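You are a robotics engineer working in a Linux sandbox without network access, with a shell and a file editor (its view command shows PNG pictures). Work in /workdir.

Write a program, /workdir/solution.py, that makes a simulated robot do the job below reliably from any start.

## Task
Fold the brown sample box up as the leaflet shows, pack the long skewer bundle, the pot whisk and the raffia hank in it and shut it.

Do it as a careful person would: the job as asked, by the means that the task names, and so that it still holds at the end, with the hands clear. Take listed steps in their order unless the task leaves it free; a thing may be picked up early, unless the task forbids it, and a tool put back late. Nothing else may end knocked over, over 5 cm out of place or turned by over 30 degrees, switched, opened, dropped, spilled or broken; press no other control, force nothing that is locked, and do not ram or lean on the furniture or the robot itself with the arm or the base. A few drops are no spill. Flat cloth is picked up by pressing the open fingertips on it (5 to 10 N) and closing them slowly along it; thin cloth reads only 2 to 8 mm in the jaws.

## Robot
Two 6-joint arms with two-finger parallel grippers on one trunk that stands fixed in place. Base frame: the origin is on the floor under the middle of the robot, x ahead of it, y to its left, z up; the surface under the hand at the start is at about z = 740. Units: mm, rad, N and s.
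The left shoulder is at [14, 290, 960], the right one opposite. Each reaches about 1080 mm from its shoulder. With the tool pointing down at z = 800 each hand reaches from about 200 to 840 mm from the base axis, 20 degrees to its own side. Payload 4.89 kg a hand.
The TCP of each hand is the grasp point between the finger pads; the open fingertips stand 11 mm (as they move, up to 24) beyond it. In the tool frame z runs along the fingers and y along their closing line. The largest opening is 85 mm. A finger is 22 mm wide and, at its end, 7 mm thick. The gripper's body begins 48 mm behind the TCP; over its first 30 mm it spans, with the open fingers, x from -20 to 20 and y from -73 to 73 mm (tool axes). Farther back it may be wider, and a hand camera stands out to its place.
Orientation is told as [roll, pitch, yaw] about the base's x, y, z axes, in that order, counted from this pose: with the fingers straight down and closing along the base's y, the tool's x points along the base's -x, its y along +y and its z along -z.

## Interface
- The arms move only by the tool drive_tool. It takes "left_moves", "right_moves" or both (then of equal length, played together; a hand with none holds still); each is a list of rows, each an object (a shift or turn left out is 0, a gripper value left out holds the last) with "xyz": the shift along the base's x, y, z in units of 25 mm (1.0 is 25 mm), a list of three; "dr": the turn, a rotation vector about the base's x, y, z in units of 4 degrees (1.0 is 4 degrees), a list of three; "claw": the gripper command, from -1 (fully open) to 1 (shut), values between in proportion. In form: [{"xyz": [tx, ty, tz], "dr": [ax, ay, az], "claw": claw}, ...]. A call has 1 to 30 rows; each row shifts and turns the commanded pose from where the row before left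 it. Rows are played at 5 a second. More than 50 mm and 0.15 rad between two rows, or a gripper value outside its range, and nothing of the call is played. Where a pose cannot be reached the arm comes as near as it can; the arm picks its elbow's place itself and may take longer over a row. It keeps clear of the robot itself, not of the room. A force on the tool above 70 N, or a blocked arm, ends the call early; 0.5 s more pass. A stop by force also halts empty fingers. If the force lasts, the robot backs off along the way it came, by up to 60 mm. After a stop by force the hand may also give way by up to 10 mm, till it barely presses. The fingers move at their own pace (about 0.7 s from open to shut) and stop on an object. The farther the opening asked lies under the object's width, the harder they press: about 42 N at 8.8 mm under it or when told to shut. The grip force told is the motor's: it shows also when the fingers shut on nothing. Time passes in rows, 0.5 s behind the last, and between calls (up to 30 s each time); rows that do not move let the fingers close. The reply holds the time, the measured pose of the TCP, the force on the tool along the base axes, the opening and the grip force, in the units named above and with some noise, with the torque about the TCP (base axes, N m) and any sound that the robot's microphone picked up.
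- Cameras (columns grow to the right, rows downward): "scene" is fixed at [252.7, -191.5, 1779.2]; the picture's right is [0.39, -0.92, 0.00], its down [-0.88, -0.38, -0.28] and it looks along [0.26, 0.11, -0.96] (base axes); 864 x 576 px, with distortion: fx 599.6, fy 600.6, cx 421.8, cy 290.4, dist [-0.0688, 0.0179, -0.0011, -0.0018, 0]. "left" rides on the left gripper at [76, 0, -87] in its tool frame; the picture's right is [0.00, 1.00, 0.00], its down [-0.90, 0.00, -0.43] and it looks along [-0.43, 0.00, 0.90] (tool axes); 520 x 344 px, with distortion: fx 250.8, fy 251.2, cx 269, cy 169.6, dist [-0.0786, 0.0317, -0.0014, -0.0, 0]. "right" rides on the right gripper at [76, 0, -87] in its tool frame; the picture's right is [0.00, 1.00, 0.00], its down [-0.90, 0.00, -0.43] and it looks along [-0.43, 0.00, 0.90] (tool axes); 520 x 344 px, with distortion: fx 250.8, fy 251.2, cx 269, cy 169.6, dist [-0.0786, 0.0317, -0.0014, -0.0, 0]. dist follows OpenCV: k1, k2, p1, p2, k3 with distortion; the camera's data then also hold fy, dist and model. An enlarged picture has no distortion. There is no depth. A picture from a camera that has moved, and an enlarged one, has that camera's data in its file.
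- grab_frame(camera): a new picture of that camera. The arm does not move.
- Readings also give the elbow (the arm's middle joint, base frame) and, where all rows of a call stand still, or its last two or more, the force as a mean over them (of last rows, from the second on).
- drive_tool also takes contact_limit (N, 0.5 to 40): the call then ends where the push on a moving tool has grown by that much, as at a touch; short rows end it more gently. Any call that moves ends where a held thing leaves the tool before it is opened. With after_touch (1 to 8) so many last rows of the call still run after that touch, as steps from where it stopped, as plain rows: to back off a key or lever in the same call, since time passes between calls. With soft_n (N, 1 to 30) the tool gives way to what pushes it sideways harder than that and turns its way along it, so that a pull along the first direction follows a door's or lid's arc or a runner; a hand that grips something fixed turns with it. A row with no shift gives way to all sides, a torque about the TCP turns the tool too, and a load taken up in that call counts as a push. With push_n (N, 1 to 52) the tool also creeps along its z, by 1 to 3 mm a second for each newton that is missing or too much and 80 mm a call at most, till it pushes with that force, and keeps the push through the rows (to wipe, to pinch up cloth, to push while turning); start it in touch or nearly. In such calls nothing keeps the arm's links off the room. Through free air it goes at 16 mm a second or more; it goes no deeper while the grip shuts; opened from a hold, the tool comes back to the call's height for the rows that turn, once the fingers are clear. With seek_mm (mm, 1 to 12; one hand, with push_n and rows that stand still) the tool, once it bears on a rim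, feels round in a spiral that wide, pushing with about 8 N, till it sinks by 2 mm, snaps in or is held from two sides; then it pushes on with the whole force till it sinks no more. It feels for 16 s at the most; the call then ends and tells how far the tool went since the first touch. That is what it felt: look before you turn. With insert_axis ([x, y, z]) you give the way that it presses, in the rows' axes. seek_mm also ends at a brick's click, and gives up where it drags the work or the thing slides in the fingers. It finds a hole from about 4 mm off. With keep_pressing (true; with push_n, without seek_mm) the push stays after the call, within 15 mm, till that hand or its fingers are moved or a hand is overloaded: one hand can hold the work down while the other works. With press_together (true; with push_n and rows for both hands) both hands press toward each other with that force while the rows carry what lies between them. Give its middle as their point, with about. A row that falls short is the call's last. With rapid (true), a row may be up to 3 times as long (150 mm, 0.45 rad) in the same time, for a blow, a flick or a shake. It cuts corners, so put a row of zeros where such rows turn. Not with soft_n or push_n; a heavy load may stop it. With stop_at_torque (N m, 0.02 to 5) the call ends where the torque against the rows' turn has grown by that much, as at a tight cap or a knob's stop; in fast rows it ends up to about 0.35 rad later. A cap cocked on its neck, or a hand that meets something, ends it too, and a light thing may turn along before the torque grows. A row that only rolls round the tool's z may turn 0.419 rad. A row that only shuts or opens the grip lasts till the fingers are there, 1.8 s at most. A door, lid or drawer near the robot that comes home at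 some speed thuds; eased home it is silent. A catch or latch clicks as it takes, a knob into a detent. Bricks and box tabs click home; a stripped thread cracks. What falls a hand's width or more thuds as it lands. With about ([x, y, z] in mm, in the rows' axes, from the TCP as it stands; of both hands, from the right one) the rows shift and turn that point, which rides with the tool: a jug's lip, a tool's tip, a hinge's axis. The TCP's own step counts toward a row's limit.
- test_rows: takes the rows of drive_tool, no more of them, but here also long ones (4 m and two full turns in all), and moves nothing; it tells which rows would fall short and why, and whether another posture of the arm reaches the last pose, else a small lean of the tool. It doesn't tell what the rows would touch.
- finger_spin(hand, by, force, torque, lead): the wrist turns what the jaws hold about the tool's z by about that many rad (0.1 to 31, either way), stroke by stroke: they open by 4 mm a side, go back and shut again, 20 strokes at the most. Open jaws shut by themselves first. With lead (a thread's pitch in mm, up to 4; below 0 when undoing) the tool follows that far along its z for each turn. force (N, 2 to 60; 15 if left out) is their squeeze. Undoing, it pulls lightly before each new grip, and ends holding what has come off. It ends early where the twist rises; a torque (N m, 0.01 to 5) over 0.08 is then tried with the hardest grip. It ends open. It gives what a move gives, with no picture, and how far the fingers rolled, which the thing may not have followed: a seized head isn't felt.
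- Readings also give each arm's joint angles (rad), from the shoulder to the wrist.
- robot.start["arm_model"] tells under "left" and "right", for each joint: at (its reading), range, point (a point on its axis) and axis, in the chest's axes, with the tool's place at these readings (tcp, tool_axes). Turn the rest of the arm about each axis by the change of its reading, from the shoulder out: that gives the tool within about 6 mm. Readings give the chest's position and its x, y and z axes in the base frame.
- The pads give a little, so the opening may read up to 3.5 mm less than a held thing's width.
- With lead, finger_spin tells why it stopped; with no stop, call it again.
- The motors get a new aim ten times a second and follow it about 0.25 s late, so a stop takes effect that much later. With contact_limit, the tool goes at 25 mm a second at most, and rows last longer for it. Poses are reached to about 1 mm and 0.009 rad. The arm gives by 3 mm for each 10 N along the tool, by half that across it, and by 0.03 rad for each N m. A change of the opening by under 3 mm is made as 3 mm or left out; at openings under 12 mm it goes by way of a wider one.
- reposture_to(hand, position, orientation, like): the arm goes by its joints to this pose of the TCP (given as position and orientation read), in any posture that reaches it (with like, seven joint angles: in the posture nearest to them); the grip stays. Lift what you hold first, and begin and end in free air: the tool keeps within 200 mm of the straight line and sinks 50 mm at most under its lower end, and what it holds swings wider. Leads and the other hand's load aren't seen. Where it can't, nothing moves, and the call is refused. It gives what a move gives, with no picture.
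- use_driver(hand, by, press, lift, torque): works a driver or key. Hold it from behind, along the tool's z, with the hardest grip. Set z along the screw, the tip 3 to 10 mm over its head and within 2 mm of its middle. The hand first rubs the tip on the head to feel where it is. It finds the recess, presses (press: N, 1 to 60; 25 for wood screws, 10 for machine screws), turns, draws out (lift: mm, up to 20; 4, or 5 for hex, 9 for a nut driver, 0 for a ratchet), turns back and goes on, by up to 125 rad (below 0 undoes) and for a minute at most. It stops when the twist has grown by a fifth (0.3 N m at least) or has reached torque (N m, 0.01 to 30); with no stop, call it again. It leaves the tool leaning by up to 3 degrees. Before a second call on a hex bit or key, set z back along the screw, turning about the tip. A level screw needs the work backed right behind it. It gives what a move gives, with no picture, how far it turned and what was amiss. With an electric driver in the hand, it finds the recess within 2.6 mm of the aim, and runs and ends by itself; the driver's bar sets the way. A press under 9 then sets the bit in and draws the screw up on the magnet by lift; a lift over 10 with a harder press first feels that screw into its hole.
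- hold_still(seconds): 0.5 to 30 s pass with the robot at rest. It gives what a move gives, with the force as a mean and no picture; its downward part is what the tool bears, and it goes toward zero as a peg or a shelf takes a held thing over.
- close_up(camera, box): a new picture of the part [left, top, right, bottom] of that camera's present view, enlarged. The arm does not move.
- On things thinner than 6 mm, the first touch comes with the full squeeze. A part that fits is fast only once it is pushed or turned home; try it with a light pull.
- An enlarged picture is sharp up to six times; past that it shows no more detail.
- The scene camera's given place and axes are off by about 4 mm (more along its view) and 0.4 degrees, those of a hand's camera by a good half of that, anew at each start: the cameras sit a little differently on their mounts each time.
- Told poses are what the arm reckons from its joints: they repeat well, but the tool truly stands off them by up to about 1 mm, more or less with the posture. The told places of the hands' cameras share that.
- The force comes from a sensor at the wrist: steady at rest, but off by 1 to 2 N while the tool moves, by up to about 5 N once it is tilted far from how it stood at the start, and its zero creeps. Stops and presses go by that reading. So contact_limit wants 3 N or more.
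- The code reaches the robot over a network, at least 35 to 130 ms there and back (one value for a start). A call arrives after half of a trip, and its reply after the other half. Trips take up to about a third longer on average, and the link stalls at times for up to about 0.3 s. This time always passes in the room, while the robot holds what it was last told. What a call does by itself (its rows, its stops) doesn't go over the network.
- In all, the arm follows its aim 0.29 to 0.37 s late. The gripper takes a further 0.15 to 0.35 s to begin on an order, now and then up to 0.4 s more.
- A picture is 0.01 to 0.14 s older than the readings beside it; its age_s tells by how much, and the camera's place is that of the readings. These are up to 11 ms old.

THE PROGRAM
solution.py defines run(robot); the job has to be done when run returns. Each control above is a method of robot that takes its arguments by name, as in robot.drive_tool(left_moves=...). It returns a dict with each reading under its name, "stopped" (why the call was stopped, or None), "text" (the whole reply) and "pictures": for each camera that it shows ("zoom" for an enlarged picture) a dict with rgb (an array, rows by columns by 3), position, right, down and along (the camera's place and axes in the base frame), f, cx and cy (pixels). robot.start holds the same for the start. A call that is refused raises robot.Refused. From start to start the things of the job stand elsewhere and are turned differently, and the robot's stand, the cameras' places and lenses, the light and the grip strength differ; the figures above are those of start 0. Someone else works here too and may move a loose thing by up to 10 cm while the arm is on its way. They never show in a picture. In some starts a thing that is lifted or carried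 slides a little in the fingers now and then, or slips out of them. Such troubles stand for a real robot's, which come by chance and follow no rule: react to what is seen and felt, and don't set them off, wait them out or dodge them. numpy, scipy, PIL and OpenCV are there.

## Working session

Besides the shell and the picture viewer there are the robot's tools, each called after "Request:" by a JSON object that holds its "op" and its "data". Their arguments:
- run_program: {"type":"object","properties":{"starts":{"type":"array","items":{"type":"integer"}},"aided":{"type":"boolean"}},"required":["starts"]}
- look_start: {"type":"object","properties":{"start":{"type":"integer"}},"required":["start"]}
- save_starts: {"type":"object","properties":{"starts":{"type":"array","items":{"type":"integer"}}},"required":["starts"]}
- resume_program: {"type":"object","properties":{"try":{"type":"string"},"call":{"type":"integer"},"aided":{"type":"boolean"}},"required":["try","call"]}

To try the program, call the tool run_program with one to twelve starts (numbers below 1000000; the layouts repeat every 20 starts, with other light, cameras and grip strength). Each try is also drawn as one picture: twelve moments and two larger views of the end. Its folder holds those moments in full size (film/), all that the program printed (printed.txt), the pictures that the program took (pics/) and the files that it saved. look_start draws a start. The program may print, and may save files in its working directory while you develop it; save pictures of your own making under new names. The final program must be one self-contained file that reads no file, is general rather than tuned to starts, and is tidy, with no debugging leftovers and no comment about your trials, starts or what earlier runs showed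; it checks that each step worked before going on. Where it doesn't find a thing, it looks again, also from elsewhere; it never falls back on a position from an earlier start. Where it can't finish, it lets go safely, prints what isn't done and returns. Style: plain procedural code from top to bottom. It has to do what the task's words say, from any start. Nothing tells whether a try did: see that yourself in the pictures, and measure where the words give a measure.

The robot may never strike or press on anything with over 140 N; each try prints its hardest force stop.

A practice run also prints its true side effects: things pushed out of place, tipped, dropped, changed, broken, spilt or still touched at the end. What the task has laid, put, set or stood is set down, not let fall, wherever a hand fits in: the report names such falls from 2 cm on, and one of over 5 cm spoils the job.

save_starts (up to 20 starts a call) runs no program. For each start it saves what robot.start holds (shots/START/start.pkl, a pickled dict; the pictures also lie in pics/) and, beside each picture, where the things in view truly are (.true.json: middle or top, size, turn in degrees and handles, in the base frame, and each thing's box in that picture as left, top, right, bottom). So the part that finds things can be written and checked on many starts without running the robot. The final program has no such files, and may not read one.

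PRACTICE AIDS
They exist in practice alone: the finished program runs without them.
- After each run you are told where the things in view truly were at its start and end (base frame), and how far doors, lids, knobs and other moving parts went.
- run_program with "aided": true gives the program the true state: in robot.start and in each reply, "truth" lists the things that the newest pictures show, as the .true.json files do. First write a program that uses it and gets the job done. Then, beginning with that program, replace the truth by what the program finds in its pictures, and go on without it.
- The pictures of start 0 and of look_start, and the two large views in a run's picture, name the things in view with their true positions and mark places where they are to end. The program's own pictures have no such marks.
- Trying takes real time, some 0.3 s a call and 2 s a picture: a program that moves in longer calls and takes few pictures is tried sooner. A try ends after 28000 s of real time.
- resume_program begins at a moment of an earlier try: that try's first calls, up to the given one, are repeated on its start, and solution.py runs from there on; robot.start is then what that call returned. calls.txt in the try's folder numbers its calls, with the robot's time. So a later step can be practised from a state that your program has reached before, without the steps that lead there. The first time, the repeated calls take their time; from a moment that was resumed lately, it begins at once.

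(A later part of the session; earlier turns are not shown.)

```bash
cd /workdir && cp -r src src_071 && cp solution.py solution_final_072.py && sed -n 330,800p solution.py
```

```text
    keep = sample(free, pixels[:, None] + normals[:, None] * np.array([2., 3.5, 5])[:, None]).min(1) > 0.9
    return names[keep], points[keep], pixels[keep], normals[keep]


def carry_points(names, points, pose):
    placed = np.empty_like(points)
    for name, (turn, shift) in panel_frames(pose).items():
        placed[names == name] = points[names == name] @ turn.T + shift
    return placed


def find_edges(view, pose, span):
    """Match the outline to the nearest change from card to table within span pixels of it."""
    names, points, pixels, normals = outline_points(view, pose)
    steps = np.arange(-span - 3, span + 3.1, 0.5)
    lines = pixels[:, None] + normals[:, None] * steps[:, None]
    warmth, excess = sample(view['warmth'], lines), sample(view['excess'], lines)
    inner, outer = warmth[:, :-12], warmth[:, 12:]
    drop = (excess[:, 4:-8] - excess[:, 8:-4]) * ((inner > 0.08) & (outer < -0.04))
    best = (drop * (1 - np.abs(steps[6:-6]) / (2 * span))).argmax(1)
    rows = np.arange(len(best))
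    window = excess[rows[:, None], best[:, None] + np.arange(13)]
    share = (window - window[:, -1:]) / np.maximum(window[:, :1] - window[:, -1:], 1)
    offset = steps[best] + 0.5 * (np.clip(share, -0.2, 1.2).sum(1) - 0.5)
    keep = drop[rows, best] > 8
    return names[keep], points[keep], (pixels + normals * offset[:, None])[keep], normals[keep]


def misses(view, edges, pose, mount=None):
    names, points, pixels, normals = edges
    return ((project(view, carry_points(names, points, pose), mount) - pixels) * normals).sum(1)


def fit(views, pose, spans=(12, 6, 3), panels=(), camera=None):
    """Fit the box's place, those panels' angles and that camera's mount to the outline in the views.

    Returns the pose and the share of its outline in view that matches.
    """
    keys = ['x', 'y', 'yaw', *panels]
    expected = np.array([pose[key] for key in keys] + [0.] * (6 if camera else 0))
    doubt = np.array([100, 100, 30] + [10] * len(panels) + ([4, 4, 4, 0.3, 0.3, 0.3] if camera else []))
    values = expected
    for span in spans:
        matches = [find_edges(view, pose, span) for view in views]

        def residuals(values):
            trial = dict(pose, **dict(zip(keys, values)))
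            gaps = np.concatenate([misses(view, edges, trial, values[-6:] if camera else None)
                                   for view, edges in zip(views, matches)])
            softened = np.sign(gaps) * np.sqrt(np.log1p((gaps * 5 / span) ** 2))
            return np.concatenate([softened / 3, (values - expected) / doubt])

        values = least_squares(residuals, values, x_scale=doubt, ftol=1e-4).x
        pose = dict(pose, **dict(zip(keys, values)))
        if camera:
            state['mount'][camera] = values[-6:]
    right = wrong = 0
    for view in views:
        _, _, pixels, normals = outline_points(view, pose)
        inner, outer = sample(view['warmth'], pixels[:, None] + normals[:, None] * np.array([[-2.5], [2.5]])).T
        right += ((inner > 0.08) & (outer < -0.04)).sum()
        wrong += ((inner < -0.07) | (outer > 0.11)).sum()
    return pose, right / max(80, right + wrong)


def search(views, pose, turn):
    """Where the box lies, turned by at most that much from the pose: the best match of the table that it would hide."""
    cell, half = 4, 72
    xs, ys = np.arange(-100, 1100, cell), np.arange(-650, 850, cell)
    card = np.clip(sum(from_above(view, view['card'], xs, ys, CARD) for view in views), -1, 1)
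    eye = views[0]['position']
    best = (-np.inf, None)
    for yaw in pose['yaw'] + np.arange(-turn, turn, 3):
        rays = [slab - eye for slab in placed_slabs(dict(pose, yaw=yaw))]
        hidden = [eye + ray * (TABLE + CARD - eye[2]) / ray[:, 2:] - at(0, 0, 0, pose) for ray in rays]
        inside = paint([shape[:, 1::-1] / cell + half for shape in hidden], (2 * half + 1, 2 * half + 1))
        ring = cv2.dilate(inside, np.ones((9, 9), np.uint8)) - inside
        shape = (inside / inside.sum() - ring / ring.sum()).astype(np.float32)
        _, score, _, (column, row) = cv2.minMaxLoc(cv2.matchTemplate(card, shape, cv2.TM_CCORR))
        if score > best[0]:
            best = (score, dict(pose, x=xs[row + half], y=ys[column + half], yaw=wrap(yaw)))
    return best[1]


def camera_at(place, camera_heading, opening=85.):
    """The upright pose that puts a hand's camera there."""
    axes = upright(camera_heading)
    return place - axes @ np.array([76, 0, -87]), axes, opening


def locate(views, guesses=({},)):
    """Bring the box up to date from the views, trying each guess at its angles. Returns whether it was found."""
    def settle(pose):
        for spans in ((12, 6), (6, 3, 3)):
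            pose = max((dict(pose, **guess) for guess in guesses), key=lambda trial: agreement(views, trial))
            pose, share = fit(views, pose, spans, [name for name in PANELS if name in guesses[0]])
        return share, pose

    share, pose = settle(box)
    if share < 0.9:
        share, pose = max((share, pose), settle(search(views, search(views, box, 60), 15)), key=lambda pair: pair[0])
    if share > 0.7:
        box.update(pose)
    return share > 0.7


def look(hand, v=0, guesses=({},), back=110):
    """Look at the part of the box around v from that far toward the hand's own side, and from elsewhere if need be."""
    for u, height in ((0, 380), (-50, 460), (40, 520)):
        goal = camera_at(at(u, v + back * SIDE[hand], height), heading(along(0, back * SIDE[hand])))
        move(hand, *way_over(hand, goal))
        if locate([snap(hand)], guesses):
            return
    raise Trouble('the box cannot be made out')


def watch(hand, guesses=({},), slack=0):
    """Check on the box from where the hand is, and from elsewhere if it cannot be made out.

    A view from afar is coarse, so a shift of less than the slack leaves the box where a closer look found it.
    """
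    known = dict(box)
    if not locate([snap(hand)]):
        look(hand, 0, guesses, 300)
    elif np.linalg.norm(at(0, 0, 0) - at(0, 0, 0, known)) < slack and abs(wrap(box['yaw'] - known['yaw'])) < 2:
        box.update(known)


# ---------------------------------------------------------------- laying the blank square

PIVOT = (0, 56)  # the blank turns in the least room about this point
CELL = 4
MAP_X, MAP_Y = np.arange(100, 1000, CELL), np.arange(-600, 760, CELL)
# A shut fingertip's place in a corner of the blank's outline, and the way out of that corner.
FRONT_CORNER, BACK_NOTCH = np.array([(121.5, -122), (9, -9)]), np.array([(136.8, 118.5), (17, 9)])
CAGES = [(FRONT_CORNER, BACK_NOTCH * (-1, 1)), (FRONT_CORNER * (-1, 1), BACK_NOTCH), (BACK_NOTCH, BACK_NOTCH * (-1, 1))]


def high_pose(hand):
    return camera_at(np.array([470, 100 + 340 * SIDE[hand], TABLE + 560]), 90 * SIDE[hand])


def survey():
    """Find the blank, and from its look on three sides of each hand work out how that hand's camera sits."""
    for _ in range(3):
        travel({hand: high_pose(hand) for hand in SIDE})
        views = {hand: [snap(hand)] for hand in SIDE}
        for hand, side in SIDE.items():
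            for x, y, camera_heading in ((330, 100 + 60 * side, 180), (450, 100 - 110 * side, -90 * side)):
                travel({hand: camera_at(np.array([x, y, TABLE + 400]), camera_heading)})
                views[hand].append(snap(hand))
            travel({hand: high_pose(hand)})
        rough = search(views['left'] + views['right'], box, 180)
        fits = [fit(views[hand], rough, (12, 8, 5, 3, 3), camera=hand) for hand in SIDE]
        if min(share for _, share in fits) > 0.6:
            box.update(fits[0][0])
            return map_room(views['left'] + views['right'])
    raise Trouble('the flat box cannot be found')


def map_room(views):
    """For each place on the table, how far it is to the nearest thing other than the blank.

    The open air between the table's front edge and the robot counts as free.
    """
    blue = sum(from_above(view, view['warmth'] < -0.11, MAP_X, MAP_Y) for view in views) > 0.5
    blank = paint([(slab[:, 1::-1] - (MAP_Y[0], MAP_X[0])) / CELL for slab in placed_slabs(box)], blue.shape)
    free = cv2.morphologyEx(blue | cv2.dilate(blank, np.ones((3, 3))), cv2.MORPH_CLOSE, np.ones((3, 3)))
    off_table = (free[:, np.abs(MAP_Y - 200) < 300].mean(1) < 0.65) & (MAP_X < 450)
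    free[MAP_X < MAP_X[off_table].max(initial=0) + 24] = 1
    free[MAP_X < 175] = 0
    return cv2.distanceTransform(free, cv2.DIST_L2, 5) * CELL


def room_at(room, point):
    return room[np.abs(MAP_X - point[0]).argmin(), np.abs(MAP_Y - point[1]).argmin()]


def feel_table(hand):
    """Touch the blank, and from then on count that hand's heights from the table as felt."""
    axes = upright(180)
    travel({hand: tip(at(0, 0, 25), axes)})
    if not move(hand, tip(at(0, 0, -20), axes), step=2, contact_limit=4):
        raise Trouble('the table cannot be felt')
    state['rise'][hand] += CARD - height_of(hand)
    state[hand] = measured(hand)
    travel({hand: high_pose(hand)})


def berth(spot, yaw):
    """The blank's pose with its pivot on the spot; when nearly square, no nearer than the arms can work."""
    offset = rot(UP, yaw) @ np.array([*PIVOT, 0])
    x = np.interp(abs(wrap(yaw)), (10, 35), (max(spot[0], 470), spot[0]))
    return dict(box, x=x - offset[0], y=spot[1] - offset[1], yaw=yaw)


def choose_cage(room):
    """The two corners that the hands can best get at, with their cameras' sides, and how far they can turn."""
    options = []
    for cage in CAGES:
        corners = dict(zip(SIDE, sorted(cage, key=lambda corner: -at(*corner[0], 0)[1])))
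        line = heading(at(*corners['left'][0], 0) - at(*corners['right'][0], 0)) - 90
        turn = np.clip(wrap(-box['yaw']), -75 - line, 28 - line)
        clearance = min(room_at(room, at(*corner.sum(0), 0)) for corner in cage)
        if -84 < line < 33 and clearance > 20:
            sides = {hand: 1 if abs(wrap(box['yaw'] + turn / 2 - 185 + 30 * SIDE[hand])) < 90 else -1 for hand in SIDE}
            cost = abs(wrap(box['yaw'] + turn)) + 0.1 * abs(line + 25) - 0.2 * min(clearance, 60)
            options.append((cost, corners, sides, turn))
    if not options:
        raise Trouble('there is no room for the fingers beside the flat box')
    return min(options, key=lambda option: option[0])[1:]


def skim(hand, point):
    """The point at a height where a fingertip pushes the card's edge. Near its foot an arm is too stiff to rub."""
    return point + UP * np.interp(np.hypot(point[0] - 60, point[1] - 420 * SIDE[hand]), (330, 380), (0.9, 0.1))


def turn_blank(room, spot):
    """Take the blank between two shut fingertips and turn it on the spot as far toward square as they can."""
    corners, sides, turn = choose_cage(room)

    def cage(out, z=0, pose=box):
        return {hand: tip(skim(hand, at(*(corner[0] + out * corner[1]), z, pose)), orient((sides[hand], 0), pose=pose))
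                for hand, corner in corners.items()}

    def play(cages, **options):
        return drive({hand: [poses[hand] for poses in cages] for hand in SIDE}, **options)

    before = at(0, 0, 0)
    travel(cage(1, 200))
    if not locate([snap(hand) for hand in SIDE]) or np.linalg.norm(at(0, 0, 0) - before) > 10:
        return
    play([cage(1, 12)], step=30)
    if not play([cage(1)], step=2, contact_limit=25) and max(height_of(hand) for hand in SIDE) < 2:
        stroke = [berth(spot, box['yaw'] + angle) for angle in np.linspace(0, turn, int(abs(turn) / 6) + 2)]
        cages = [cage(0)] + [cage(0, 0, pose) for pose in stroke] + [cage(0.5, 2, stroke[-1])]
        if not play(cages, step=4, turn=2.5, contact_limit=25):
            box.update(stroke[-1])
    drive({hand: [shifted(hand, UP * 15), shifted(hand, UP * 200)] for hand in SIDE})


def drag_box(shift):
    """Press on the card that lies flat and slide it along. The fingertips slip on it by a sixth of their way."""
    hand, v = ('left', 180) if box['on lid'] else ('right', 0)
    start, axes = at(0, v, 0) - shift / 10, upright(90 * SIDE[hand])
    travel({hand: tip(start + UP * 15, axes)})
    move(hand, tip(start - UP * 3, axes), step=2.5, contact_limit=25)
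    if height_of(hand) > 1.5:
        move(hand, shifted(hand, shift * 1.18), step=5, contact_limit=25)
        box['x'], box['y'], _ = at(0, 0, 0) + (fingertips(hand) - start) / 1.18
    move(hand, shifted(hand, UP * 20), step=6)


def lay_square():
    """Bring the blank to open table, with its length straight ahead and its lid to the left."""
    room = survey()
    for hand in SIDE:
        feel_table(hand)
    x, y = np.meshgrid(MAP_X, MAP_Y, indexing='ij')
    merit = np.minimum(room, 255) - 0.1 * np.hypot(x - 520, y - 206) - 1000 * ((x > 520) | (np.abs(y - 230) > 70))
    spot = x.flat[merit.argmax()], y.flat[merit.argmax()]
    for _ in range(14):
        shift = at(*PIVOT, 0, berth(spot, box['yaw'])) - at(*PIVOT, 0)
        square = abs(wrap(box['yaw'])) < 3
        if np.linalg.norm(shift) > (10 if square else 30):
            drag_box(shift)
        elif not square:
            turn_blank(room, spot)
        else:
            state['berth'] = at(0, 0, 0)
            return
        travel({hand: high_pose(hand) for hand in SIDE})
        if not locate([snap(hand) for hand in SIDE]):
            room = survey()
    raise Trouble('the flat box cannot be laid square')


# ---------------------------------------------------------------- folding

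def hover(hand, pose, guesses=({},), slack=0):
    """Take a hand to a pose that depends on where the box is, and follow up if the other hand sees it elsewhere.

    While the box has a berth, it is drawn back there if it has strayed.
    """
    def strayed():
        return state['berth'] is not None and np.linalg.norm(state['berth'] - at(0, 0, 0)) > 35

    for _ in range(5):
        if strayed():
            travel({either: aside(either) for either in SIDE})
            drag_box(state['berth'] - at(0, 0, 0))
        goal = pose()
        travel({hand: goal, OTHER[hand]: aside(OTHER[hand])})
        watch(OTHER[hand], guesses, slack)
        if np.linalg.norm(pose()[0] - goal[0]) < 10 and not strayed():
            return
    raise Trouble('the box does not lie still')


def resting(point, axes):
    """The pose of a shut, leaning hand whose fingertips' lowest corner is level with the point."""
    return tip(point + UP * (10.5 * abs(axes[2, 0]) + 6 * abs(axes[2, 1])), axes)


def keep_pressing(hand, force):
    """Press down until the hand is next moved. A loaded arm tends forward, so it draws back a little as it presses."""
    rows = [{}] * 4 + [{'xyz': [-force / 2400, 0, 0]}] * 4 + [{}] * 3
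    state['reply'] = state['robot'].drive_tool(**{hand + '_moves': rows}, push_n=force, insert_axis=[0, 0, -1],
                                               keep_pressing=True)
    state[hand] = measured(hand)
    if reading(hand, 'contact_force')[2] < force / 2:
        raise Trouble('the box cannot be held down')


def hold_down(hand, u, v, force, guesses=({},)):
    """Pin the card to the table there, leaning away from the other hand."""
    def pose(z=50):
        camera = (-1, 0) if box['on lid'] and hand == 'right' else own_side(hand)
        return resting(at(u, v, z), orient(camera, (0, 28 * SIDE[hand])))

    hover(hand, pose, guesses)
    move(hand, pose(CARD), step=5, contact_limit=8)
    if height_of(hand) > 14:
        raise Trouble('something is in the way of the holding hand')
    keep_pressing(hand, force)


def let_go(hand):
    move(hand, shifted(hand, UP * 30), step=6)
    state[hand] = measured(hand)


def pad_poses(crease, away, camera):
    """Poses for the pad of the open hand's outer finger, by its way inward from a crease and its height."""
    axes = orient(camera, 5 * np.array(away))
    outer = np.sign(axes[:, 1] @ along(*away))

    def pad(inward, z, opening=70.):
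        return tip(at(*(crease - inward * np.array(away)), z), axes, opening, y=outer * opening / 2)
    return pad


def prise(hand, pad, length, angle):
    """Push on the edge of a flat panel and take it up in an arc, so that it stays off the table."""
    def edge(a, push):
        return pad(push - length * cos(a), length * sin(a) - 1.5)

    travel({hand: pad(-length - 7, 8)})
    unloaded = reading(hand, 'contact_force')
    move(hand, edge(0, -6), edge(0, 11), step=3)
    felt = (unloaded - reading(hand, 'contact_force')) @ unit(pad(1, 0)[0] - pad(0, 0)[0])
    push = 11 + np.clip((20 - felt) / 1.8, -4, 4)
    move(hand, *[edge(a, push) for a in np.linspace(0, angle, 6)], step=3)
    move(hand, edge(angle - 8, 2), edge(angle / 2, -5), pad(-length - 7, 6), step=6)


def fold_over(hand, pad, length, radius, top, press, dwell):
    """Get the pad under a raised panel, fold it over to the top angle and keep it there for dwell rows."""
    def edge(a, push, below):
        return pad(push - length * cos(a), max(1, length * sin(a) - 1.5 - below))

    def face(a, push=0):
        return pad(-radius * cos(a) - (1.5 - push) * sin(a), 1.5 + radius * sin(a) - (1.5 - push) * cos(a), 30.)

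    move(hand, edge(0, -3, 0), edge(0, 8, 0), *[edge(a, 8, 4.5) for a in np.linspace(12, 45, 5)],
         edge(60, 6, 6), edge(75, 6, 6), step=4)
    arc = np.linspace(90, top, int((top - 90) / 15) + 2)
    move(hand, face(80, 3), *[face(a, np.interp(a, (top - 30, top), (3, press))) for a in arc],
         *[face(top, press)] * dwell, step=5)
    move(hand, *[face(a) for a in arc[::-1]], face(55, -3), pad(-length * cos(55) - 6, length + 15, 30.), step=12)


def fold_up(hand, name, crease, length, least, passes, guesses, back=110):
    """Fold a panel until it stays up by the least angle. Card springs back, so each pass (top angle, press, dwell)
    goes well beyond it."""
    away = PANELS[name][2]
    passes = list(passes)
    look(hand, crease[1], guesses, back)
    for _ in range(4):
        if box[name] >= least:
            break
        pad = pad_poses(crease, away, own_side(hand) if away[0] else (-1, 0))
        if box[name] < 55:
            prise(hand, pad, length, 45)
        else:
            travel({hand: pad(-length - 7, 6)})
        if box[name] > least - 15 and len(passes) > 1:
            passes.pop(0)
        fold_over(hand, pad, length, 0.79 * length, *passes[0])
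        look(hand, crease[1], guesses, back)
    if box[name] < least:
        raise Trouble(f'the {name} does not stay up')
    let_go(OTHER[hand])


def fold_side(sign):
    end = END[sign]
    guesses = [{f'{end} side': a, f'{end} front ear': ears, f'{end} back ear': ears}
               for a in range(0, 110, 5) for ears in (0, -20, -40) if a > 60 or not ears]
    hold_down('right', -45 * sign, -8, 42, guesses)
    fold_up('left', f'{end} side', (111.5 * sign, 0), 38.3, 84, [(162, 12, 12), (162, 12, 3)], guesses)


def fold_ear(hand, sign, which):
    """Sweep an ear round with the inner finger, and pinch it to its wall so that it stays turned in."""
    name = f'{END[sign]} {which} ear'
    facing = PANELS[name][2][1]
    for _ in range(3):
        if box[name] > 45:
            break
        axes = orient(own_side(hand))
        inner = np.sign(axes[:, 1] @ along(-sign, 0))

        def pad(inward, behind, opening, z=13):
            return tip(at(sign * (111.5 - inward), facing * (65.8 - behind), z), axes, opening, y=inner * opening / 2)

        travel({hand: pad(-42, 4, 16)})
        move(hand, pad(-34, -16, 20), pad(-20, -30, 34), pad(-6, -33, 46), pad(10, -30, 50), pad(22, -20, 40),
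             pad(26, -8, 33), pad(26, 0, 31), step=7)
        move(hand, pad(25, 10, 27), pad(20, 22, 22), pad(12, 26, 14), pad(5.5, 26, 7), step=3)
        move(hand, pad(14, 26, 16), pad(22, 20, 24), pad(26, 8, 28), pad(26, -8, 31), pad(26, -18, 34), step=5)
        move(hand, pad(26, -18, 34, 55), step=10)
        look(hand, 60 * facing, [{name: a} for a in (90, 30, 0, -20, -40)])
    if box[name] < 45:
        raise Trouble(f'the {name} does not stay in')
    box[name] = 90.


def fold_ears(hand, which):
    hold_down(OTHER[hand], 0, 18 - 36 * SIDE[hand], 25)
    look(hand)
    for sign in END:
        fold_ear(hand, sign, which)
    let_go(OTHER[hand])


def roll_front():
    """Lift the front wall upright and bend its top in, after which both stay half folded."""
    pad = pad_poses((0, -69), (0, -1), (-1, 0))

    def ramp(v, z, lean, opening=70.):
        return tip(at(0, v, z), orient((-1, 0), (0, -lean)), opening, y=-opening / 2)

    def arc(a, lean, opening=70.):
        return ramp(-69 - 68 * cos(a), 1.5 + 68 * sin(a), lean, opening)

    def over(a, radius=31):
        return pad(1.5 + radius * sin(a) - 1.5 * cos(a), 39.7 + radius * cos(a) + 1.5 * sin(a), 30.)

    travel({'right': ramp(-164, 14, 44)})
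    move('right', ramp(-162, 6, 44), ramp(-145, 6, 44), arc(10, 44), arc(25, 44), step=5)
    move('right', arc(40, 40), arc(55, 32, 60), arc(70, 24, 50), arc(85, 14, 40), arc(100, 5, 30), step=7)
    move('right', *[over(a) for a in (40, 65, 90, 105)], *[over(120)] * 22, step=4)
    move('right', over(90), over(60, 33), over(30, 40), pad(-25, 95, 30.), step=10)


def tuck_front():
    """With one finger on the front wall, swing the inner wall down with the other till its tabs find the slots."""
    def span(outer, inner):
        gap = np.subtract(inner, outer)
        opening = np.linalg.norm(gap)
        return tip(at(-61, *outer), orient((-1, 0), (0, -heading(gap))), opening, y=-opening / 2)

    def squeeze(v, z, lean, opening, asked):
        return *tip(at(-61, v, z), orient((-1, 0), (0, lean)), opening, y=opening / 2)[:2], asked

    travel({'right': span((-140, 60), (-110, 89))})
    move('right', span((-135, 34), (-105, 65)), step=20)
    move('right', span((-100, 35), (-69, 65)), span((-71, 32), (-41, 60.5)), span((-70.5, 31), (-35, 52.5)),
         span((-70, 28), (-30.5, 38.2)), span((-70, 23), (-32, 26)), span((-70, 16), (-37, 16)),
```

```bash
cd /workdir && sed -n 800,1240p solution.py
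```

```text
         span((-70, 28), (-30.5, 38.2)), span((-70, 23), (-32, 26)), span((-70, 16), (-37, 16)),
         span((-70, 10), (-45, 10)), step=3, turn=5)
    if reading('right', 'opening') < 31:  # any wider, and the wall has slipped edgewise between the fingers
        for stage in ((-44, 6, 0, 28, 28), (-46, 5, 8, 27, 27), (-55, 5, 12, 22, 0), (-61, 6, 12, 16, 0),
                      (-62, 8, 6, 12, 0), (-62, 9, 0, 10, 0)):
            move('right', *[squeeze(*stage)] * 2, step=3)
        if reading('right', 'opening') > 10:  # the creases give way to a weak grip only slowly
            move('right', *[squeeze(-64, 9, 0, 10, 0)] * 25)
        asked = 5.5 if reading('right', 'finger_force') > 27 else 0  # in a hard grip the inner wall cannot slide down
        move('right', *[squeeze(-62, 9, 0, 10, asked)] * 4, *[squeeze(-62, -7, 0, 10, asked)] * 2, step=3)
    move('right', *[shifted('right', 0, float(reading('right', 'opening')) + 20)] * 3)
    move('right', shifted('right', UP * 65), step=10)


def press_front():
    """Press the front wall's top down, which drives the tabs home."""
    axes = orient((-1, 0))
    travel({'right': tip(at(-20, -64, 50), axes)})
    move('right', *[tip(at(-20, -64, 27.5), axes)] * 3, step=2)
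    move('right', tip(at(-20, -64, 60), axes), step=8)


def fold_front():
    """Raise the front wall and roll it over the ears. It is locked when both tabs have been heard to click."""
    names = 'front wall', 'wall top', 'inner wall'
    guesses = [dict(zip(names, (wall, top, inner))) for wall in (90, 52, 0, 15, 30, 42, 62, 72)
               for top in (56, 0, 20, 40) for inner in (0, 30, 65) if top > 20 or not inner]
    hold_down('left', 0, 54, 42, guesses)
    look('right', -40, guesses, 220)
    pressed = False
    for _ in range(12):
        wall, top = box['front wall'], box['wall top'] + box['inner wall']
        pressed = wall >= 78 and not pressed
        if wall < 78:
            state['clicks'] = 0
        if pressed:
            press_front()
        elif wall + top < 10:
            prise('right', pad_poses((0, -107.2), (0, -1), (-1, 0)), 43.3, 55)
        elif wall < 35 or top < 38:
            roll_front()
        else:
            tuck_front()
        look('right', -40, guesses, 220 if wall + top < 10 else 20)
        if box['front wall'] >= 78:
            box.update(dict.fromkeys(names, 90.))
            look('right', -40, back=20)
            if pressed and state['clicks'] >= 2:
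                return let_go('left')
    raise Trouble('the front wall is not locked')


def lid_point(wall, lid, radius):
    """The v and z of a point that far out on the lid, with the back wall and the lid at those angles."""
    return (69 + 38.2 * cos(wall) + radius * cos(wall + lid), 1.5 + 38.2 * sin(wall) + radius * sin(wall + lid))


def lift_edge():
    """Bend the lid's far edge up a little, so that a finger can get under it."""
    guesses = [{'flap': a} for a in range(0, 45, 5)]
    box.update({'back wall': 0., 'lid': 0.})
    hold_down('right', 0, 128, 42, guesses)
    look('left', 235, guesses, 160)
    for _ in range(3):
        prise('left', pad_poses((0, 235), (0, 1), (-1, 0)), 30, 45)
        look('left', 235, guesses, 160)
        if box['flap'] > 17:
            return let_go('right')
    raise Trouble("the lid's edge does not stay up")


def scoop_lid():
    """Slide the pad under the lid's edge like a ramp, and carry the lid up till the back wall stands upright."""
    def ramp(wall, radius, lid=0., lowest=6):
        v, z = lid_point(wall, lid, radius)
        return tip(at(0, v, max(z, lowest)), orient((-1, 0), (0, np.interp(wall, (50, 90), (44, 26)))), 70., y=35)

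    low = max(0, box['back wall'] - 10)
    arc = [ramp(a, np.interp(a, (0, 30), (148, 118)), min(a / 3, 10)) for a in np.linspace(low, 90, 10)]
    travel({'left': ramp(low, 177, lowest=14)})
    move('left', ramp(low, 175), arc[0], step=5)
    move('left', *arc[1:], *[arc[-1]] * 8, ramp(70, 118), ramp(50, 118), ramp(30, 125), ramp(28, 175), step=10)


def raise_back():
    """Fold the back wall upright. It springs half way back until the shut lid holds it."""
    guesses = [{'back wall': a, 'lid': 0} for a in range(0, 70, 4)]
    state['berth'][1] = min(state['berth'][1], 145)  # farther left, the arms would meet over the lid
    look('left', 150, guesses)
    if box['back wall'] < 12:
        lift_edge()
    hold_down('right', 0, -18, 25, guesses)
    for _ in range(3):
        look('left', 150, guesses)
        if box['back wall'] > 34:
            return let_go('right')
        scoop_lid()
    raise Trouble('the back wall does not come up')


POSTURES = [{'back wall': wall, 'on lid': side} for wall in range(26, 54, 4) for side in (0, 1)]


def lay_on_lid():
    """Press the lid down to the table. The box rocks back with it and stays so, its back wall still folded."""
    def pose(wall):
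        return tip(at(0, *lid_point(wall, 0, 80)) + UP * 3, orient((-1, 0)))

    for _ in range(4):
        look('left', 100, POSTURES, 200)
        if box['on lid']:
            return
        hover('left', lambda: pose(box['back wall'] + 15), POSTURES)
        move('left', *[pose(a) for a in np.linspace(box['back wall'] + 5, 0, 6)], step=5, contact_limit=8)
        move('left', *[pose(a) for a in np.linspace(10, box['back wall'] + 15, 4)], step=12)
    raise Trouble('the lid does not lie down')


def fold_wing(hand, sign):
    """Turn a wing a little past square, so that it will pass inside the side wall."""
    name = f'{END[sign]} wing'
    lay_on_lid()
    hold_down(OTHER[hand], -62 * sign, 175 - 20 * SIDE[hand], 42)
    fold_up(hand, name, (107 * sign, 181), 30, 91, [(164, 3, 15), (168, 5, 15)],
            [{name: a} for a in range(0, 110, 5)], 150 - 40 * SIDE[hand])


def fold_flap():
    """Leave the flap short of square, so that its spring later holds the lid shut."""
    lay_on_lid()
    hold_down('right', -38, 143, 42)
    fold_up('left', 'flap', (14, 235), 30, 71, [(top, 1.5, 15) for top in (134, 139, 144, 149)],
            [{'flap': a} for a in range(0, 110, 5)], -90)


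def stand_up():
    """Lift the lid by its flap till the box stands on its base again."""
    def grip(wall, beyond, opening):
        v, z = lid_point(wall, 0, 128)
        slope = wall + min(box['flap'], 80)
        axes = orient((-1, 0), (0, 90 - slope + wall / 8))
        return tip(at(0, v + beyond * cos(slope), z + beyond * sin(slope)), axes, opening)

    for _ in range(4):
        look('left', 100, POSTURES, 200)
        if not box['on lid']:
            return
        hover('left', lambda: grip(0, 45, 40.), POSTURES)
        move('left', grip(0, 12, 40.), *[grip(0, 12, 0.)] * 6, step=8)
        top = box['back wall'] + 2 if reading('left', 'opening') > 1.5 else 0
        move('left', *[grip(a, 12, 0.) for a in np.linspace(0, top, 6)], step=8)
        move('left', grip(top, 12, 30.), grip(top, 14, 30.), grip(top, 50, 30.), step=8)
    raise Trouble('the box does not stand up')




# ---------------------------------------------------------------- packing

# For each of the goods: its width where it is gripped, its lane in the box (v), and its coloured stretches
# (from, to, width) along its length. The first colour tells it from everything else.
GOODS = {
    'skewer bundle': (23, -35.5, {'red': [(-55, -43, 22), (-6, 6, 22), (43, 55, 22)], 'straw': [(-80, 80, 23)]}),
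    'pot whisk': (22, 4, {'blue': [(-73, -35, 18)], 'straw': [(-35, 20, 19), (20, 73, 28)],
                          'streaky': [(-35, 20, 19), (20, 73, 28)]}),
    'raffia hank': (28, 39.5, {'yellow': [(-70, -17, 28), (17, 70, 28)]}),
}
CARRY = 54  # the fingertips' height at which the goods just clear the walls


def colours(view):
    """How much each pixel of a view looks like each of the goods' colours, from 0 to 1."""
    def ramp(values, low, high):
        return np.clip((values - low) / (high - low), 0, 1)

    red, green, blue = cv2.split(cv2.GaussianBlur(view['rgb'], (0, 0), 0.7))
    total = red + green + blue + 20
    rosy, golden = (red - green) / total, (green - blue) / total
    grain = cv2.GaussianBlur(np.abs(total / cv2.medianBlur(total, 5) - 1), (0, 0), 2)
    straw = ramp(golden, 0.02, 0.05) * ramp(np.abs(rosy - golden + 0.01), 0.07, 0.03)
    return {'red': ramp(rosy - golden, 0.14, 0.2), 'yellow': ramp(golden - rosy, 0.06, 0.12),
            'blue': ramp(-golden, 0.088, 0.11), 'straw': straw, 'streaky': straw * ramp(grain, 0.01, 0.03)}


def stencil(stretches, angle, cell, against):
    """Weights that count a colour for the stretches, turned by the angle, and against the strip around them."""
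    grid = np.arange(-(90 // cell), 90 // cell + 1) * cell
    x, y = np.meshgrid(grid, grid, indexing='ij')
    length, across = x * cos(angle) + y * sin(angle), y * cos(angle) - x * sin(angle)
    beyond = np.min([np.maximum(np.abs(length - (start + end) / 2) - (end - start) / 2, np.abs(across) - width / 2)
                     for start, end, width in stretches], axis=0)
    inside = np.clip(0.5 - beyond / cell, 0, 1)
    around = np.clip(0.5 - (np.abs(beyond - 6) - 4) / cell, 0, 1)
    return (inside / inside.sum() - against * around / around.sum()).astype(np.float32)


def spot_good(view, name, place, reach, height=19.):
    """The place and heading of one of the goods, if the view shows it within reach of the place."""
    images, pattern = colours(view), GOODS[name][2]
    angles = np.arange(0, 360, 5)
    for cell in (3, 1):
        offsets = np.arange(-((reach + 90) // cell), (reach + 90) // cell + 1) * cell
        maps = {colour: from_above(view, images[colour], place[0] + offsets, place[1] + offsets, height)
                for colour in pattern}
        found = []
        for angle in angles:
            key, *others = [cv2.matchTemplate(maps[colour], stencil(pattern[colour], angle, cell, against),
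                                              cv2.TM_CCORR).clip(0) for colour, against in zip(pattern, (3, 1, 1))]
            _, score, _, (column, row) = cv2.minMaxLoc(key * (1 + sum(others)))
            found.append((score, key[row, column], angle, row + 90 // cell, column + 90 // cell))
        _, certainty, angle, row, column = max(found)
        place = np.array([place[0] + offsets[row], place[1] + offsets[column], TABLE])
        angles, reach = angle + np.arange(-6, 7), 8
    return (place, angle) if certainty > 0.4 else None


def in_box_axes(point):
    return rot(UP, -box['yaw']) @ (point - at(0, 0, 0))


def in_lane(name, spot):
    u, v, _ = in_box_axes(spot[0])
    return abs(u) < 22 and -18 < v - GOODS[name][1] < 10 and abs(wrap(2 * (spot[1] - box['yaw']))) < 20


def seek_good(name):
    """Look for one of the goods from one place after another."""
    for x, y, height in ((310, -270, 480), (330, -30, 480), (450, -450, 420), (480, -150, 400), (350, -250, 330)):
        travel({'right': camera_at(np.array([x, y, TABLE + height]), 180)})
        spot = spot_good(snap('right'), name, (x + 200, y), 330)
        if spot:
            return spot
    raise Trouble(f'the {name} cannot be found')


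def holding(name):
    return abs(reading('right', 'opening') - GOODS[name][0]) < 11 and reading('right', 'finger_force') > 10


def pick(name, spot):
    """Line up over one of the goods, look again and lift it. Returns whether it is in the fingers."""
    def above(z, opening):
        return tip(spot[0] + UP * z, upright(195 + wrap(2 * (spot[1] - 195)) / 2), opening)

    for _ in range(3):
        before = above(170, 85.)
        travel({'right': before})
        spot = spot_good(snap('right'), name, spot[0], 120)
        if not spot:
            return False
        if np.linalg.norm(above(170, 85.)[0] - before[0]) < 15:
            break
    width = GOODS[name][0]
    opening = width + (8 if np.all(np.abs(in_box_axes(spot[0])[:2]) < (110, 66)) else 24)
    travel({'right': above(70, opening)})
    move('right', above(7, opening), step=5, contact_limit=8)
    grip = *above(max(7, height_of('right')), width)[:2], 0.
    move('right', *[grip] * 7)
    if not holding(name):
        move('right', *[shifted('right', 0, opening)] * 3)
    move('right', shifted('right', UP * (CARRY - 7)), step=10)
    return holding(name)


def set_down(name, place, axes, highest=20):
    """Lower what is held until it rests and let it go, unless it rests on something high. Returns whether it did."""
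    move('right', tip(place + UP * 2, axes), step=4, contact_limit=8)
    if holding(name) and height_of('right') > highest:
        move('right', tip(place + UP * CARRY, axes), step=10)
        return False
    move('right', *[shifted('right', UP, GOODS[name][0] + 5)] * 5)
    move('right', shifted('right', UP * 60), step=12)
    return True


def put_in(name):
    """Carry what is held to its lane, allowing for how it sits in the fingers. If there is no room, take it back."""
    def lane(u=0., v=0.):
        return at(u, GOODS[name][1] + v, 0)

    home, home_axes = fingertips('right') * (1, 1, 0) + UP * TABLE, state['right'][1]
    for _ in range(2):
        watch('left', slack=7)
        move('right', tip(lane() + UP * CARRY, orient((-1, 0))), step=20, turn=6)
    if not holding(name):
        return
    spot = spot_good(snap('right'), name, lane(), 21, CARRY + 15)
    middle = -in_box_axes(spot[0])[0] if spot else 0
    for place in (lane(middle), lane(middle, 4), lane(0, 2), lane(-20, 2), lane(20, 2)):
        move('right', tip(place + UP * CARRY, orient((-1, 0))), step=10)
        if set_down(name, place, orient((-1, 0))):
            return
    move('right', shifted('right', UP * 35), tip(home + UP * (CARRY + 35), home_axes), step=20, turn=6)
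    set_down(name, home, home_axes, 60)


def pack():
    """Lay the goods side by side in the box, in their order, until one look shows each in its lane."""
    state['berth'] = None
    for _ in range(12):
        hover('right', lambda: tip(at(0, 0, 190), orient((-1, 0)), 85.))
        view = snap('right')
        box.update(fit([view], box)[0])
        spots = {name: spot_good(view, name, at(0, 0, 0), 130) for name in GOODS}
        left_out = [name for name, spot in spots.items() if not (spot and in_lane(name, spot))]
        if not left_out:
            return
        name = left_out[0]
        if pick(name, spots[name] or seek_good(name)):
            put_in(name)
    raise Trouble('the goods do not all lie in the box')


# ---------------------------------------------------------------- shutting

def behind_lid(wall, lid, radius, push=0.):
    """The pose that lays the left hand's shut fingertips against the lid's outer face."""
    axes = orient((0, 1), (0, np.interp(wall + lid, (60, 120), (45, 26))))
    outward = along(0, sin(wall + lid), -cos(wall + lid))
    return tip(at(0, *lid_point(wall, lid, radius)) + outward * (1.5 - push), axes,
               x=-10.5 * np.clip(8 * outward @ axes[:, 0], -1, 1))


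def push_back_wall_up():
    """Come behind the lid and push it on until the back wall stands upright."""
    wall = min(box['back wall'], 70)
    lid = max(box['back wall'] + box['lid'] - wall, 0)
    walls = np.linspace(wall + 5, 90, 6)
    clear = max(wall - 10, 7)
    travel({'left': behind_lid(clear, lid, 165)}, 215)
    move('left', behind_lid(clear, lid, 113),
         *[behind_lid(a, lid, np.interp(a, (45, 90), (113, 62)), 1) for a in walls], step=10)


def shoehorn(lean, z):
    """The right hand on the front wall's top, leaning out: it holds the box, and the flap slides in along it."""
    return tip(at(0, -58.3, z), orient((0, -1), (0, -lean)), x=-10.5)


def swing_lid(guesses):
    """Swing the lid down till the flap meets the shoehorn, rock that upright to turn the flap in, and swing on."""
    def swing(angles, limit):
        return move('left', *[behind_lid(90, a, 62, 1) for a in angles], step=5, contact_limit=limit)

    hover('right', lambda: shoehorn(18, 60), guesses, slack=7)
    move('right', shoehorn(18, 45), step=3)
    keep_pressing('right', 20)
    if abs(height_of('right') - 41) > 6:
        raise Trouble('the guiding hand has missed the front wall')
    push_back_wall_up()
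    swing([a for a in (15, 30, 45, 53) if a > box['lid']] + [60], 14)
    move('right', shoehorn(5, 43), turn=1.5, push_n=20, insert_axis=[0, 0, -1], keep_pressing=True)
    if swing((66, 72, 78, 86), 30):
        raise Trouble('the lid catches on its way down')
    move('right', shifted('right', UP * 12), shifted('right', along(0, -25, 22)), step=4)
    state['right'] = measured('right')
    travel({'right': aside('right')})


def shut_lid():
    guesses = [{'back wall': wall, 'lid': lid} for wall, lids in ((88, (92, 84, 76, 66, 55)), (65, (0, 25, 45, 65)),
                                                                   (50, (0, 25, 40, 52)), (36, (0,))) for lid in lids]
    for _ in range(4):
        if box['back wall'] + box['lid'] < 160:
            swing_lid(guesses)
        else:
            hover('left', lambda: behind_lid(90, 60, 62), guesses)
        move('left', *[behind_lid(90, 92, 62, 4)] * 15, step=5)
        went_home = height_of('left') < 44
        move('left', shifted('left', UP * 30), step=5)
        look('left', 0, guesses, 300)
        if went_home and box['back wall'] > 80 and box['back wall'] + box['lid'] > 173:
            return
        look('right', -40, back=20)
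    raise Trouble('the lid does not stay shut')


# ---------------------------------------------------------------- the job

STEPS = (
    ('lay the flat box square', lay_square),
    ('fold up the far side', fold_side, 1),
    ('fold up the near side', fold_side, -1),
    ('turn in the front ears', fold_ears, 'right', 'front'),
    ('fold and lock the front wall', fold_front),
    ('turn in the back ears', fold_ears, 'left', 'back'),
    ('raise the back wall', raise_back),
    ('fold the far wing', fold_wing, 'left', 1),
    ('fold the near wing', fold_wing, 'right', -1),
    ('fold the flap', fold_flap),
    ('stand the box on its base', stand_up),
    ('pack the goods', pack),
    ('shut the lid', shut_lid),
)


def begin(robot):
    state.update(robot=robot, reply=robot.start, clicks=0, rise=dict.fromkeys(SIDE, 0.),
                 mount=dict.fromkeys(SIDE, np.zeros(6)), gain={}, blueness={})
    box.update(dict.fromkeys([*PANELS, 'on lid', 'x', 'y', 'yaw'], 0.))
    for hand in SIDE:
        state[hand] = (None, None, min(85., float(reading(hand, 'opening'))))
        state[hand] = measured(hand)


def withdraw():
    """Set down and let go of whatever is held, and take both hands up out of the work."""
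    for hand in SIDE:
        try:
            opening = float(reading(hand, 'opening'))
            if opening > 1.5 and reading(hand, 'finger_force') > 10:
                if opening > 12:
                    move(hand, shifted(hand, UP * (5 - height_of(hand))), step=4, contact_limit=6)
                move(hand, *[shifted(hand, 0, min(85., opening + 10))] * 5)
            move(hand, shifted(hand, UP * max(30, 230 - height_of(hand))), step=12)
        except (Trouble, state['robot'].Refused) as trouble:
            print(f'The {hand} hand was stopped on its way up: {trouble}')
        state[hand] = measured(hand)


def attempt(what, step, *arguments):
    """Do a step, and begin it afresh if it goes wrong. Returns whether it is done."""
    for _ in range(3):
        try:
            step(*arguments)
            return True
        except (Trouble, state['robot'].Refused) as trouble:
            print(f'Could not {what}: {trouble}')
            withdraw()
    return False


def run(robot):
    begin(robot)
    for index, step in enumerate(STEPS):
        if not attempt(*step):
            print('Not done: ' + '; '.join(what for what, *_ in STEPS[index:]) + '.')
            return
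    print('The box is folded, packed and shut.')
```

```bash
cd /workdir && tail -c 120 src/d_fold.py | cat -A | tail -5; head -4 src/e_pack.py | cat -A; python3 - <<'E'
import re
p='/workdir/src/d_fold.py'
s=open(p).read().rstrip('\n')+'\n'
open(p,'w').write(s)
E
python3 build.py; python3 - <<'E'
import re
s=open('/workdir/solution.py').read()
print([s[:m.start()].count('\n') for m in re.finditer(r'\n{4,}',s)])
print([s[:m.start()].count('\n') for m in re.finditer(r'[^\n]\n{1,2}# -----',s)])
import ast
t=ast.parse(s)
names=[n.name for n in t.body if isinstance(n,ast.FunctionDef)]
print([n for n in names if len(re.findall(r'\b'+n+r'\b',s))<2])
E
python3 -m pyflakes solution.py 2>&1 | head; cp solution.py solution_final_072.py
```

```text
', grip(top, 12, 30.), grip(top, 14, 30.), grip(top, 50, 30.), step=8)$
    raise Trouble('the box does not stand up')$
$
$
$
$
# ---------------------------------------------------------------- packing$
$
1236 lines
[]
[]
['run']
python3.13: No module named pyflakes
```

Request:
{"op": "run_program", "data": {"starts": [211,212,213,214,215,216,217,218,219,220], "aided": false}}

```text
start 211: the program ran to its end; ended at 885 s after 358 calls; force stops 0; side effects: none; picture: runs/072_start211/film.png
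truly, at the start (base frame, mm): brown sample box middle [421.0, 89.0, 741.0], turned -106.0 degrees; long skewer bundle middle [443.0, -369.0, 755.0], turned 42.0 degrees; brown sample box inside top [422.0, 89.0, 743.0], turned -106.0 degrees; pot whisk middle [403.0, -324.0, 753.0], turned 42.0 degrees; raffia hank middle [362.0, -280.0, 753.0], turned 42.0 degrees; leaflet middle [805.0, 0.0, 873.0], turned -93.0 degrees; brown sample box lid flap middle [662.0, 22.0, 741.0], turned to 0.0 degrees (shut 90.0, open 0.0); brown sample box lid middle [586.0, 44.0, 741.0], turned to 0.0 degrees (shut 90.0, open 0.0); brown sample box left lid wing middle [621.0, 159.0, 741.0], turned to 0.0 degrees (shut 90.0, open 0.0); brown sample box back wall middle [506.0, 66.0, 741.0], turned to -0.0 degrees (shut 90.0, open 0.0); brown sample box left back ear middle [540.0, 192.0, 741.0], turned to 0.0 degrees (shut 90.0, open 0.0); brown sample box right lid wing middle [556.0, -74.0, 741.0], turned to 0.0 degrees (shut 90.0, open 0.0); goods tray middle [402.0, -325.0, 746.0], turned 42.0 degrees; brown sample box right back ear middle [470.0, -60.0, 741.0], turned to 0.0 degrees (shut 90.0, open 0.0); brown sample box left side middle [456.0, 215.0, 741.0], turned to 0.0 degrees (shut 90.0, open 0.0); napkin middle [745.0, -350.0, 767.0], its own corners [[744.0, -387.0, 740.0], [794.0, -348.0, 741.0], [712.0, -223.0, 749.0], [644.0, -332.0, 740.0]], 22% lying open
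truly, at the end (base frame, mm): brown sample box middle [470.0, 158.0, 741.0], turned -2.0 degrees; brown sample box inside top [470.0, 160.0, 743.0], turned -2.0 degrees; brown sample box wall top middle [468.0, 92.0, 780.0], turned to 88.8 degrees (shut 90.0, open 0.0); brown sample box front wall middle [468.0, 89.0, 761.0], turned to 89.2 degrees (shut 90.0, open 0.0); brown sample box lid flap middle [468.0, 100.0, 764.0], turned to 85.6 degrees (shut 90.0, open 0.0); brown sample box inner wall middle [468.0, 96.0, 761.0], turned to 90.1 degrees (shut 90.0, open 0.0); brown sample box back wall middle [473.0, 228.0, 761.0], turned to 86.7 degrees (shut 90.0, open 0.0); brown sample box lid middle [471.0, 165.0, 779.0], turned to 93.6 degrees (shut 90.0, open 0.0); brown sample box left lid wing middle [365.0, 166.0, 765.0], turned to 94.9 degrees (shut 90.0, open 0.0); brown sample box left side middle [359.0, 162.0, 761.0], turned to 90.6 degrees (shut 90.0, open 0.0); brown sample box right side middle [581.0, 154.0, 761.0], turned to 91.3 degrees (shut 90.0, open 0.0); pink t-shirt middle [767.0, 351.0, 772.0], its own corners (two of the hem, then the upper outer ends) [[846.0, 356.0, 741.0], [774.0, 347.0, 741.0], [718.0, 449.0, 741.0], [822.0, 274.0, 741.0]], the middle of its top edge [683.0, 373.0, 745.0], 21% lying open; goods tray middle [402.0, -325.0, 746.0], turned 42.0 degrees; leaflet middle [805.0, 0.0, 873.0], turned -93.0 degrees
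truly, parts that move: brown sample box lid flap turns from 90 (shut) to 0 (open) degrees: 0 at the start, 0 to 125.5 on the way, 85.6 at the end; brown sample box lid turns from 90 (shut) to 0 (open) degrees: 0 at the start, -0.2 to 93.6 on the way, 93.6 at the end; brown sample box left lid wing turns from 90 (shut) to 0 (open) degrees: 0 at the start, 0 to 164.8 on the way, 94.9 at the end; brown sample box back wall turns from 90 (shut) to 0 (open) degrees: -0 at the start, -0.1 to 90.9 on the way, 86.7 at the end; brown sample box left back ear turns from 90 (shut) to 0 (open) degrees: 0 at the start, -78.9 to 172 on the way, 89.3 at the end; brown sample box right lid wing turns from 90 (shut) to 0 (open) degrees: 0 at the start, 0 to 167.3 on the way, 96.2 at the end; brown sample box right back ear turns from 90 (shut) to 0 (open) degrees: 0 at the start, -78.9 to 172 on the way, 89.3 at the end; brown sample box left side turns from 90 (shut) to 0 (open) degrees: 0 at the start, 0 to 161.2 on the way, 90.6 at the end
The box is folded, packed and shut.

start 212: the program ran to its end; ended at 889 s after 364 calls; force stops 0; side effects: none; picture: runs/072_start212/film.png
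truly, at the start (base frame, mm): brown sample box middle [528.0, 156.0, 741.0], turned 31.0 degrees; long skewer bundle middle [411.0, -103.0, 755.0], turned -104.0 degrees; brown sample box inside top [527.0, 158.0, 743.0], turned 31.0 degrees; pot whisk middle [469.0, -119.0, 753.0], turned -104.0 degrees; raffia hank middle [527.0, -133.0, 753.0], turned -104.0 degrees; brown sample box right back ear middle [594.0, 299.0, 741.0], turned to 0.0 degrees (shut 90.0, open 0.0); brown sample box back wall middle [482.0, 232.0, 741.0], turned to -0.0 degrees (shut 90.0, open 0.0); brown sample box right side middle [640.0, 224.0, 741.0], turned to 0.0 degrees (shut 90.0, open 0.0); goods tray middle [469.0, -118.0, 746.0], turned -104.0 degrees; brown sample box right lid wing middle [541.0, 368.0, 741.0], turned to 0.0 degrees (shut 90.0, open 0.0); brown sample box lid middle [439.0, 303.0, 741.0], turned to -0.0 degrees (shut 90.0, open 0.0); brown sample box right front ear middle [686.0, 148.0, 741.0], turned to 0.0 degrees (shut 90.0, open 0.0); brown sample box front wall middle [574.0, 81.0, 741.0], turned to -0.0 degrees (shut 90.0, open 0.0); brown sample box lid flap middle [398.0, 370.0, 741.0], turned to 0.0 degrees (shut 90.0, open 0.0); brown sample box wall top middle [585.0, 62.0, 741.0], turned to -0.0 degrees (shut 90.0, open 0.0); brown sample box left back ear middle [371.0, 164.0, 741.0], turned to 0.0 degrees (shut 90.0, open 0.0)
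truly, at the end (base frame, mm): brown sample box middle [498.0, 148.0, 741.0], turned 2.0 degrees; brown sample box inside top [498.0, 150.0, 743.0], turned 2.0 degrees; goods tray middle [469.0, -118.0, 746.0], turned -104.0 degrees; brown sample box wall top middle [500.0, 82.0, 779.0], turned to 92.9 degrees (shut 90.0, open 0.0); brown sample box front wall middle [500.0, 79.0, 761.0], turned to 89.2 degrees (shut 90.0, open 0.0); brown sample box lid flap middle [500.0, 90.0, 765.0], turned to 85.9 degrees (shut 90.0, open 0.0); brown sample box inner wall middle [500.0, 86.0, 761.0], turned to 86.0 degrees (shut 90.0, open 0.0); brown sample box back wall middle [496.0, 218.0, 761.0], turned to 86.7 degrees (shut 90.0, open 0.0); brown sample box lid middle [498.0, 155.0, 780.0], turned to 93.2 degrees (shut 90.0, open 0.0); brown sample box left lid wing middle [392.0, 149.0, 766.0], turned to 94.6 degrees (shut 90.0, open 0.0); brown sample box left side middle [387.0, 144.0, 761.0], turned to 90.3 degrees (shut 90.0, open 0.0); brown sample box right lid wing middle [604.0, 156.0, 766.0], turned to 92.8 degrees (shut 90.0, open 0.0); brown sample box right side middle [610.0, 151.0, 761.0], turned to 90.6 degrees (shut 90.0, open 0.0); leaflet middle [838.0, 45.0, 873.0], turned -92.0 degrees
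truly, parts that move: brown sample box right back ear turns from 90 (shut) to 0 (open) degrees: 0 at the start, -78 to 172 on the way, 89.3 at the end; brown sample box back wall turns from 90 (shut) to 0 (open) degrees: -0 at the start, -0.1 to 90.9 on the way, 86.7 at the end; brown sample box right side turns from 90 (shut) to 0 (open) degrees: 0 at the start, 0 to 160.4 on the way, 90.6 at the end; brown sample box right lid wing turns from 90 (shut) to 0 (open) degrees: 0 at the start, 0 to 162.1 on the way, 92.8 at the end; brown sample box lid turns from 90 (shut) to 0 (open) degrees: -0 at the start, -0.6 to 93.2 on the way, 93.2 at the end; brown sample box right front ear turns from 90 (shut) to 0 (open) degrees: 0 at the start, -78.1 to 172 on the way, 89.5 at the end; brown sample box front wall turns from 90 (shut) to 0 (open) degrees: -0 at the start, -0 to 90.8 on the way, 89.2 at the end; brown sample box lid flap turns from 90 (shut) to 0 (open) degrees: 0 at the start, 0 to 126 on the way, 85.9 at the end
The box is folded, packed and shut.

start 213: the program ran to its end; ended at 843 s after 351 calls; force stops 0; side effects: none; picture: runs/072_start213/film.png
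truly, at the start (base frame, mm): brown sample box middle [488.0, 108.0, 741.0], turned -85.0 degrees; long skewer bundle middle [549.0, -193.0, 755.0], turned 102.0 degrees; brown sample box inside top [490.0, 108.0, 743.0], turned -85.0 degrees; pot whisk middle [490.0, -205.0, 753.0], turned 102.0 degrees; raffia hank middle [431.0, -219.0, 753.0], turned 102.0 degrees; brown sample box back wall middle [576.0, 116.0, 741.0], turned to -0.0 degrees (shut 90.0, open 0.0); brown sample box left back ear middle [563.0, 246.0, 741.0], turned to 0.0 degrees (shut 90.0, open 0.0); brown sample box left side middle [476.0, 238.0, 741.0], turned to 0.0 degrees (shut 90.0, open 0.0); brown sample box lid middle [659.0, 124.0, 741.0], turned to 0.0 degrees (shut 90.0, open 0.0); brown sample box left lid wing middle [650.0, 245.0, 741.0], turned to 0.0 degrees (shut 90.0, open 0.0); brown sample box front wall middle [400.0, 100.0, 741.0], turned to -0.0 degrees (shut 90.0, open 0.0); napkin middle [795.0, -300.0, 767.0], its own corners [[794.0, -336.0, 740.0], [844.0, -298.0, 741.0], [762.0, -173.0, 749.0], [694.0, -282.0, 740.0]], 22% lying open; brown sample box left front ear middle [387.0, 230.0, 741.0], turned to 0.0 degrees (shut 90.0, open 0.0); brown sample box wall top middle [378.0, 98.0, 741.0], turned to -0.0 degrees (shut 90.0, open 0.0); goods tray middle [490.0, -206.0, 746.0], turned 102.0 degrees; brown sample box right back ear middle [587.0, -13.0, 741.0], turned to 0.0 degrees (shut 90.0, open 0.0)
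truly, at the end (base frame, mm): brown sample box middle [510.0, 161.0, 741.0], turned -3.0 degrees; brown sample box inside top [510.0, 163.0, 743.0], turned -3.0 degrees; brown sample box wall top middle [507.0, 95.0, 779.0], turned to 91.2 degrees (shut 90.0, open 0.0); brown sample box front wall middle [507.0, 92.0, 761.0], turned to 89.2 degrees (shut 90.0, open 0.0); brown sample box lid flap middle [507.0, 103.0, 764.0], turned to 85.7 degrees (shut 90.0, open 0.0); brown sample box back wall middle [513.0, 231.0, 761.0], turned to 86.7 degrees (shut 90.0, open 0.0); brown sample box inner wall middle [507.0, 99.0, 761.0], turned to 87.7 degrees (shut 90.0, open 0.0); goods tray middle [490.0, -206.0, 746.0], turned 102.0 degrees; brown sample box lid middle [510.0, 168.0, 779.0], turned to 93.5 degrees (shut 90.0, open 0.0); brown sample box left lid wing middle [404.0, 170.0, 765.0], turned to 94.6 degrees (shut 90.0, open 0.0); brown sample box left side middle [399.0, 166.0, 761.0], turned to 90.8 degrees (shut 90.0, open 0.0); brown sample box right side middle [621.0, 156.0, 761.0], turned to 90.6 degrees (shut 90.0, open 0.0); pink t-shirt middle [817.0, 401.0, 772.0], its own corners (two of the hem, then the upper outer ends) [[896.0, 406.0, 741.0], [824.0, 397.0, 741.0], [768.0, 499.0, 741.0], [872.0, 324.0, 741.0]], the middle of its top edge [733.0, 423.0, 745.0], 21% lying open; leaflet middle [865.0, 65.0, 873.0], turned -88.0 degrees
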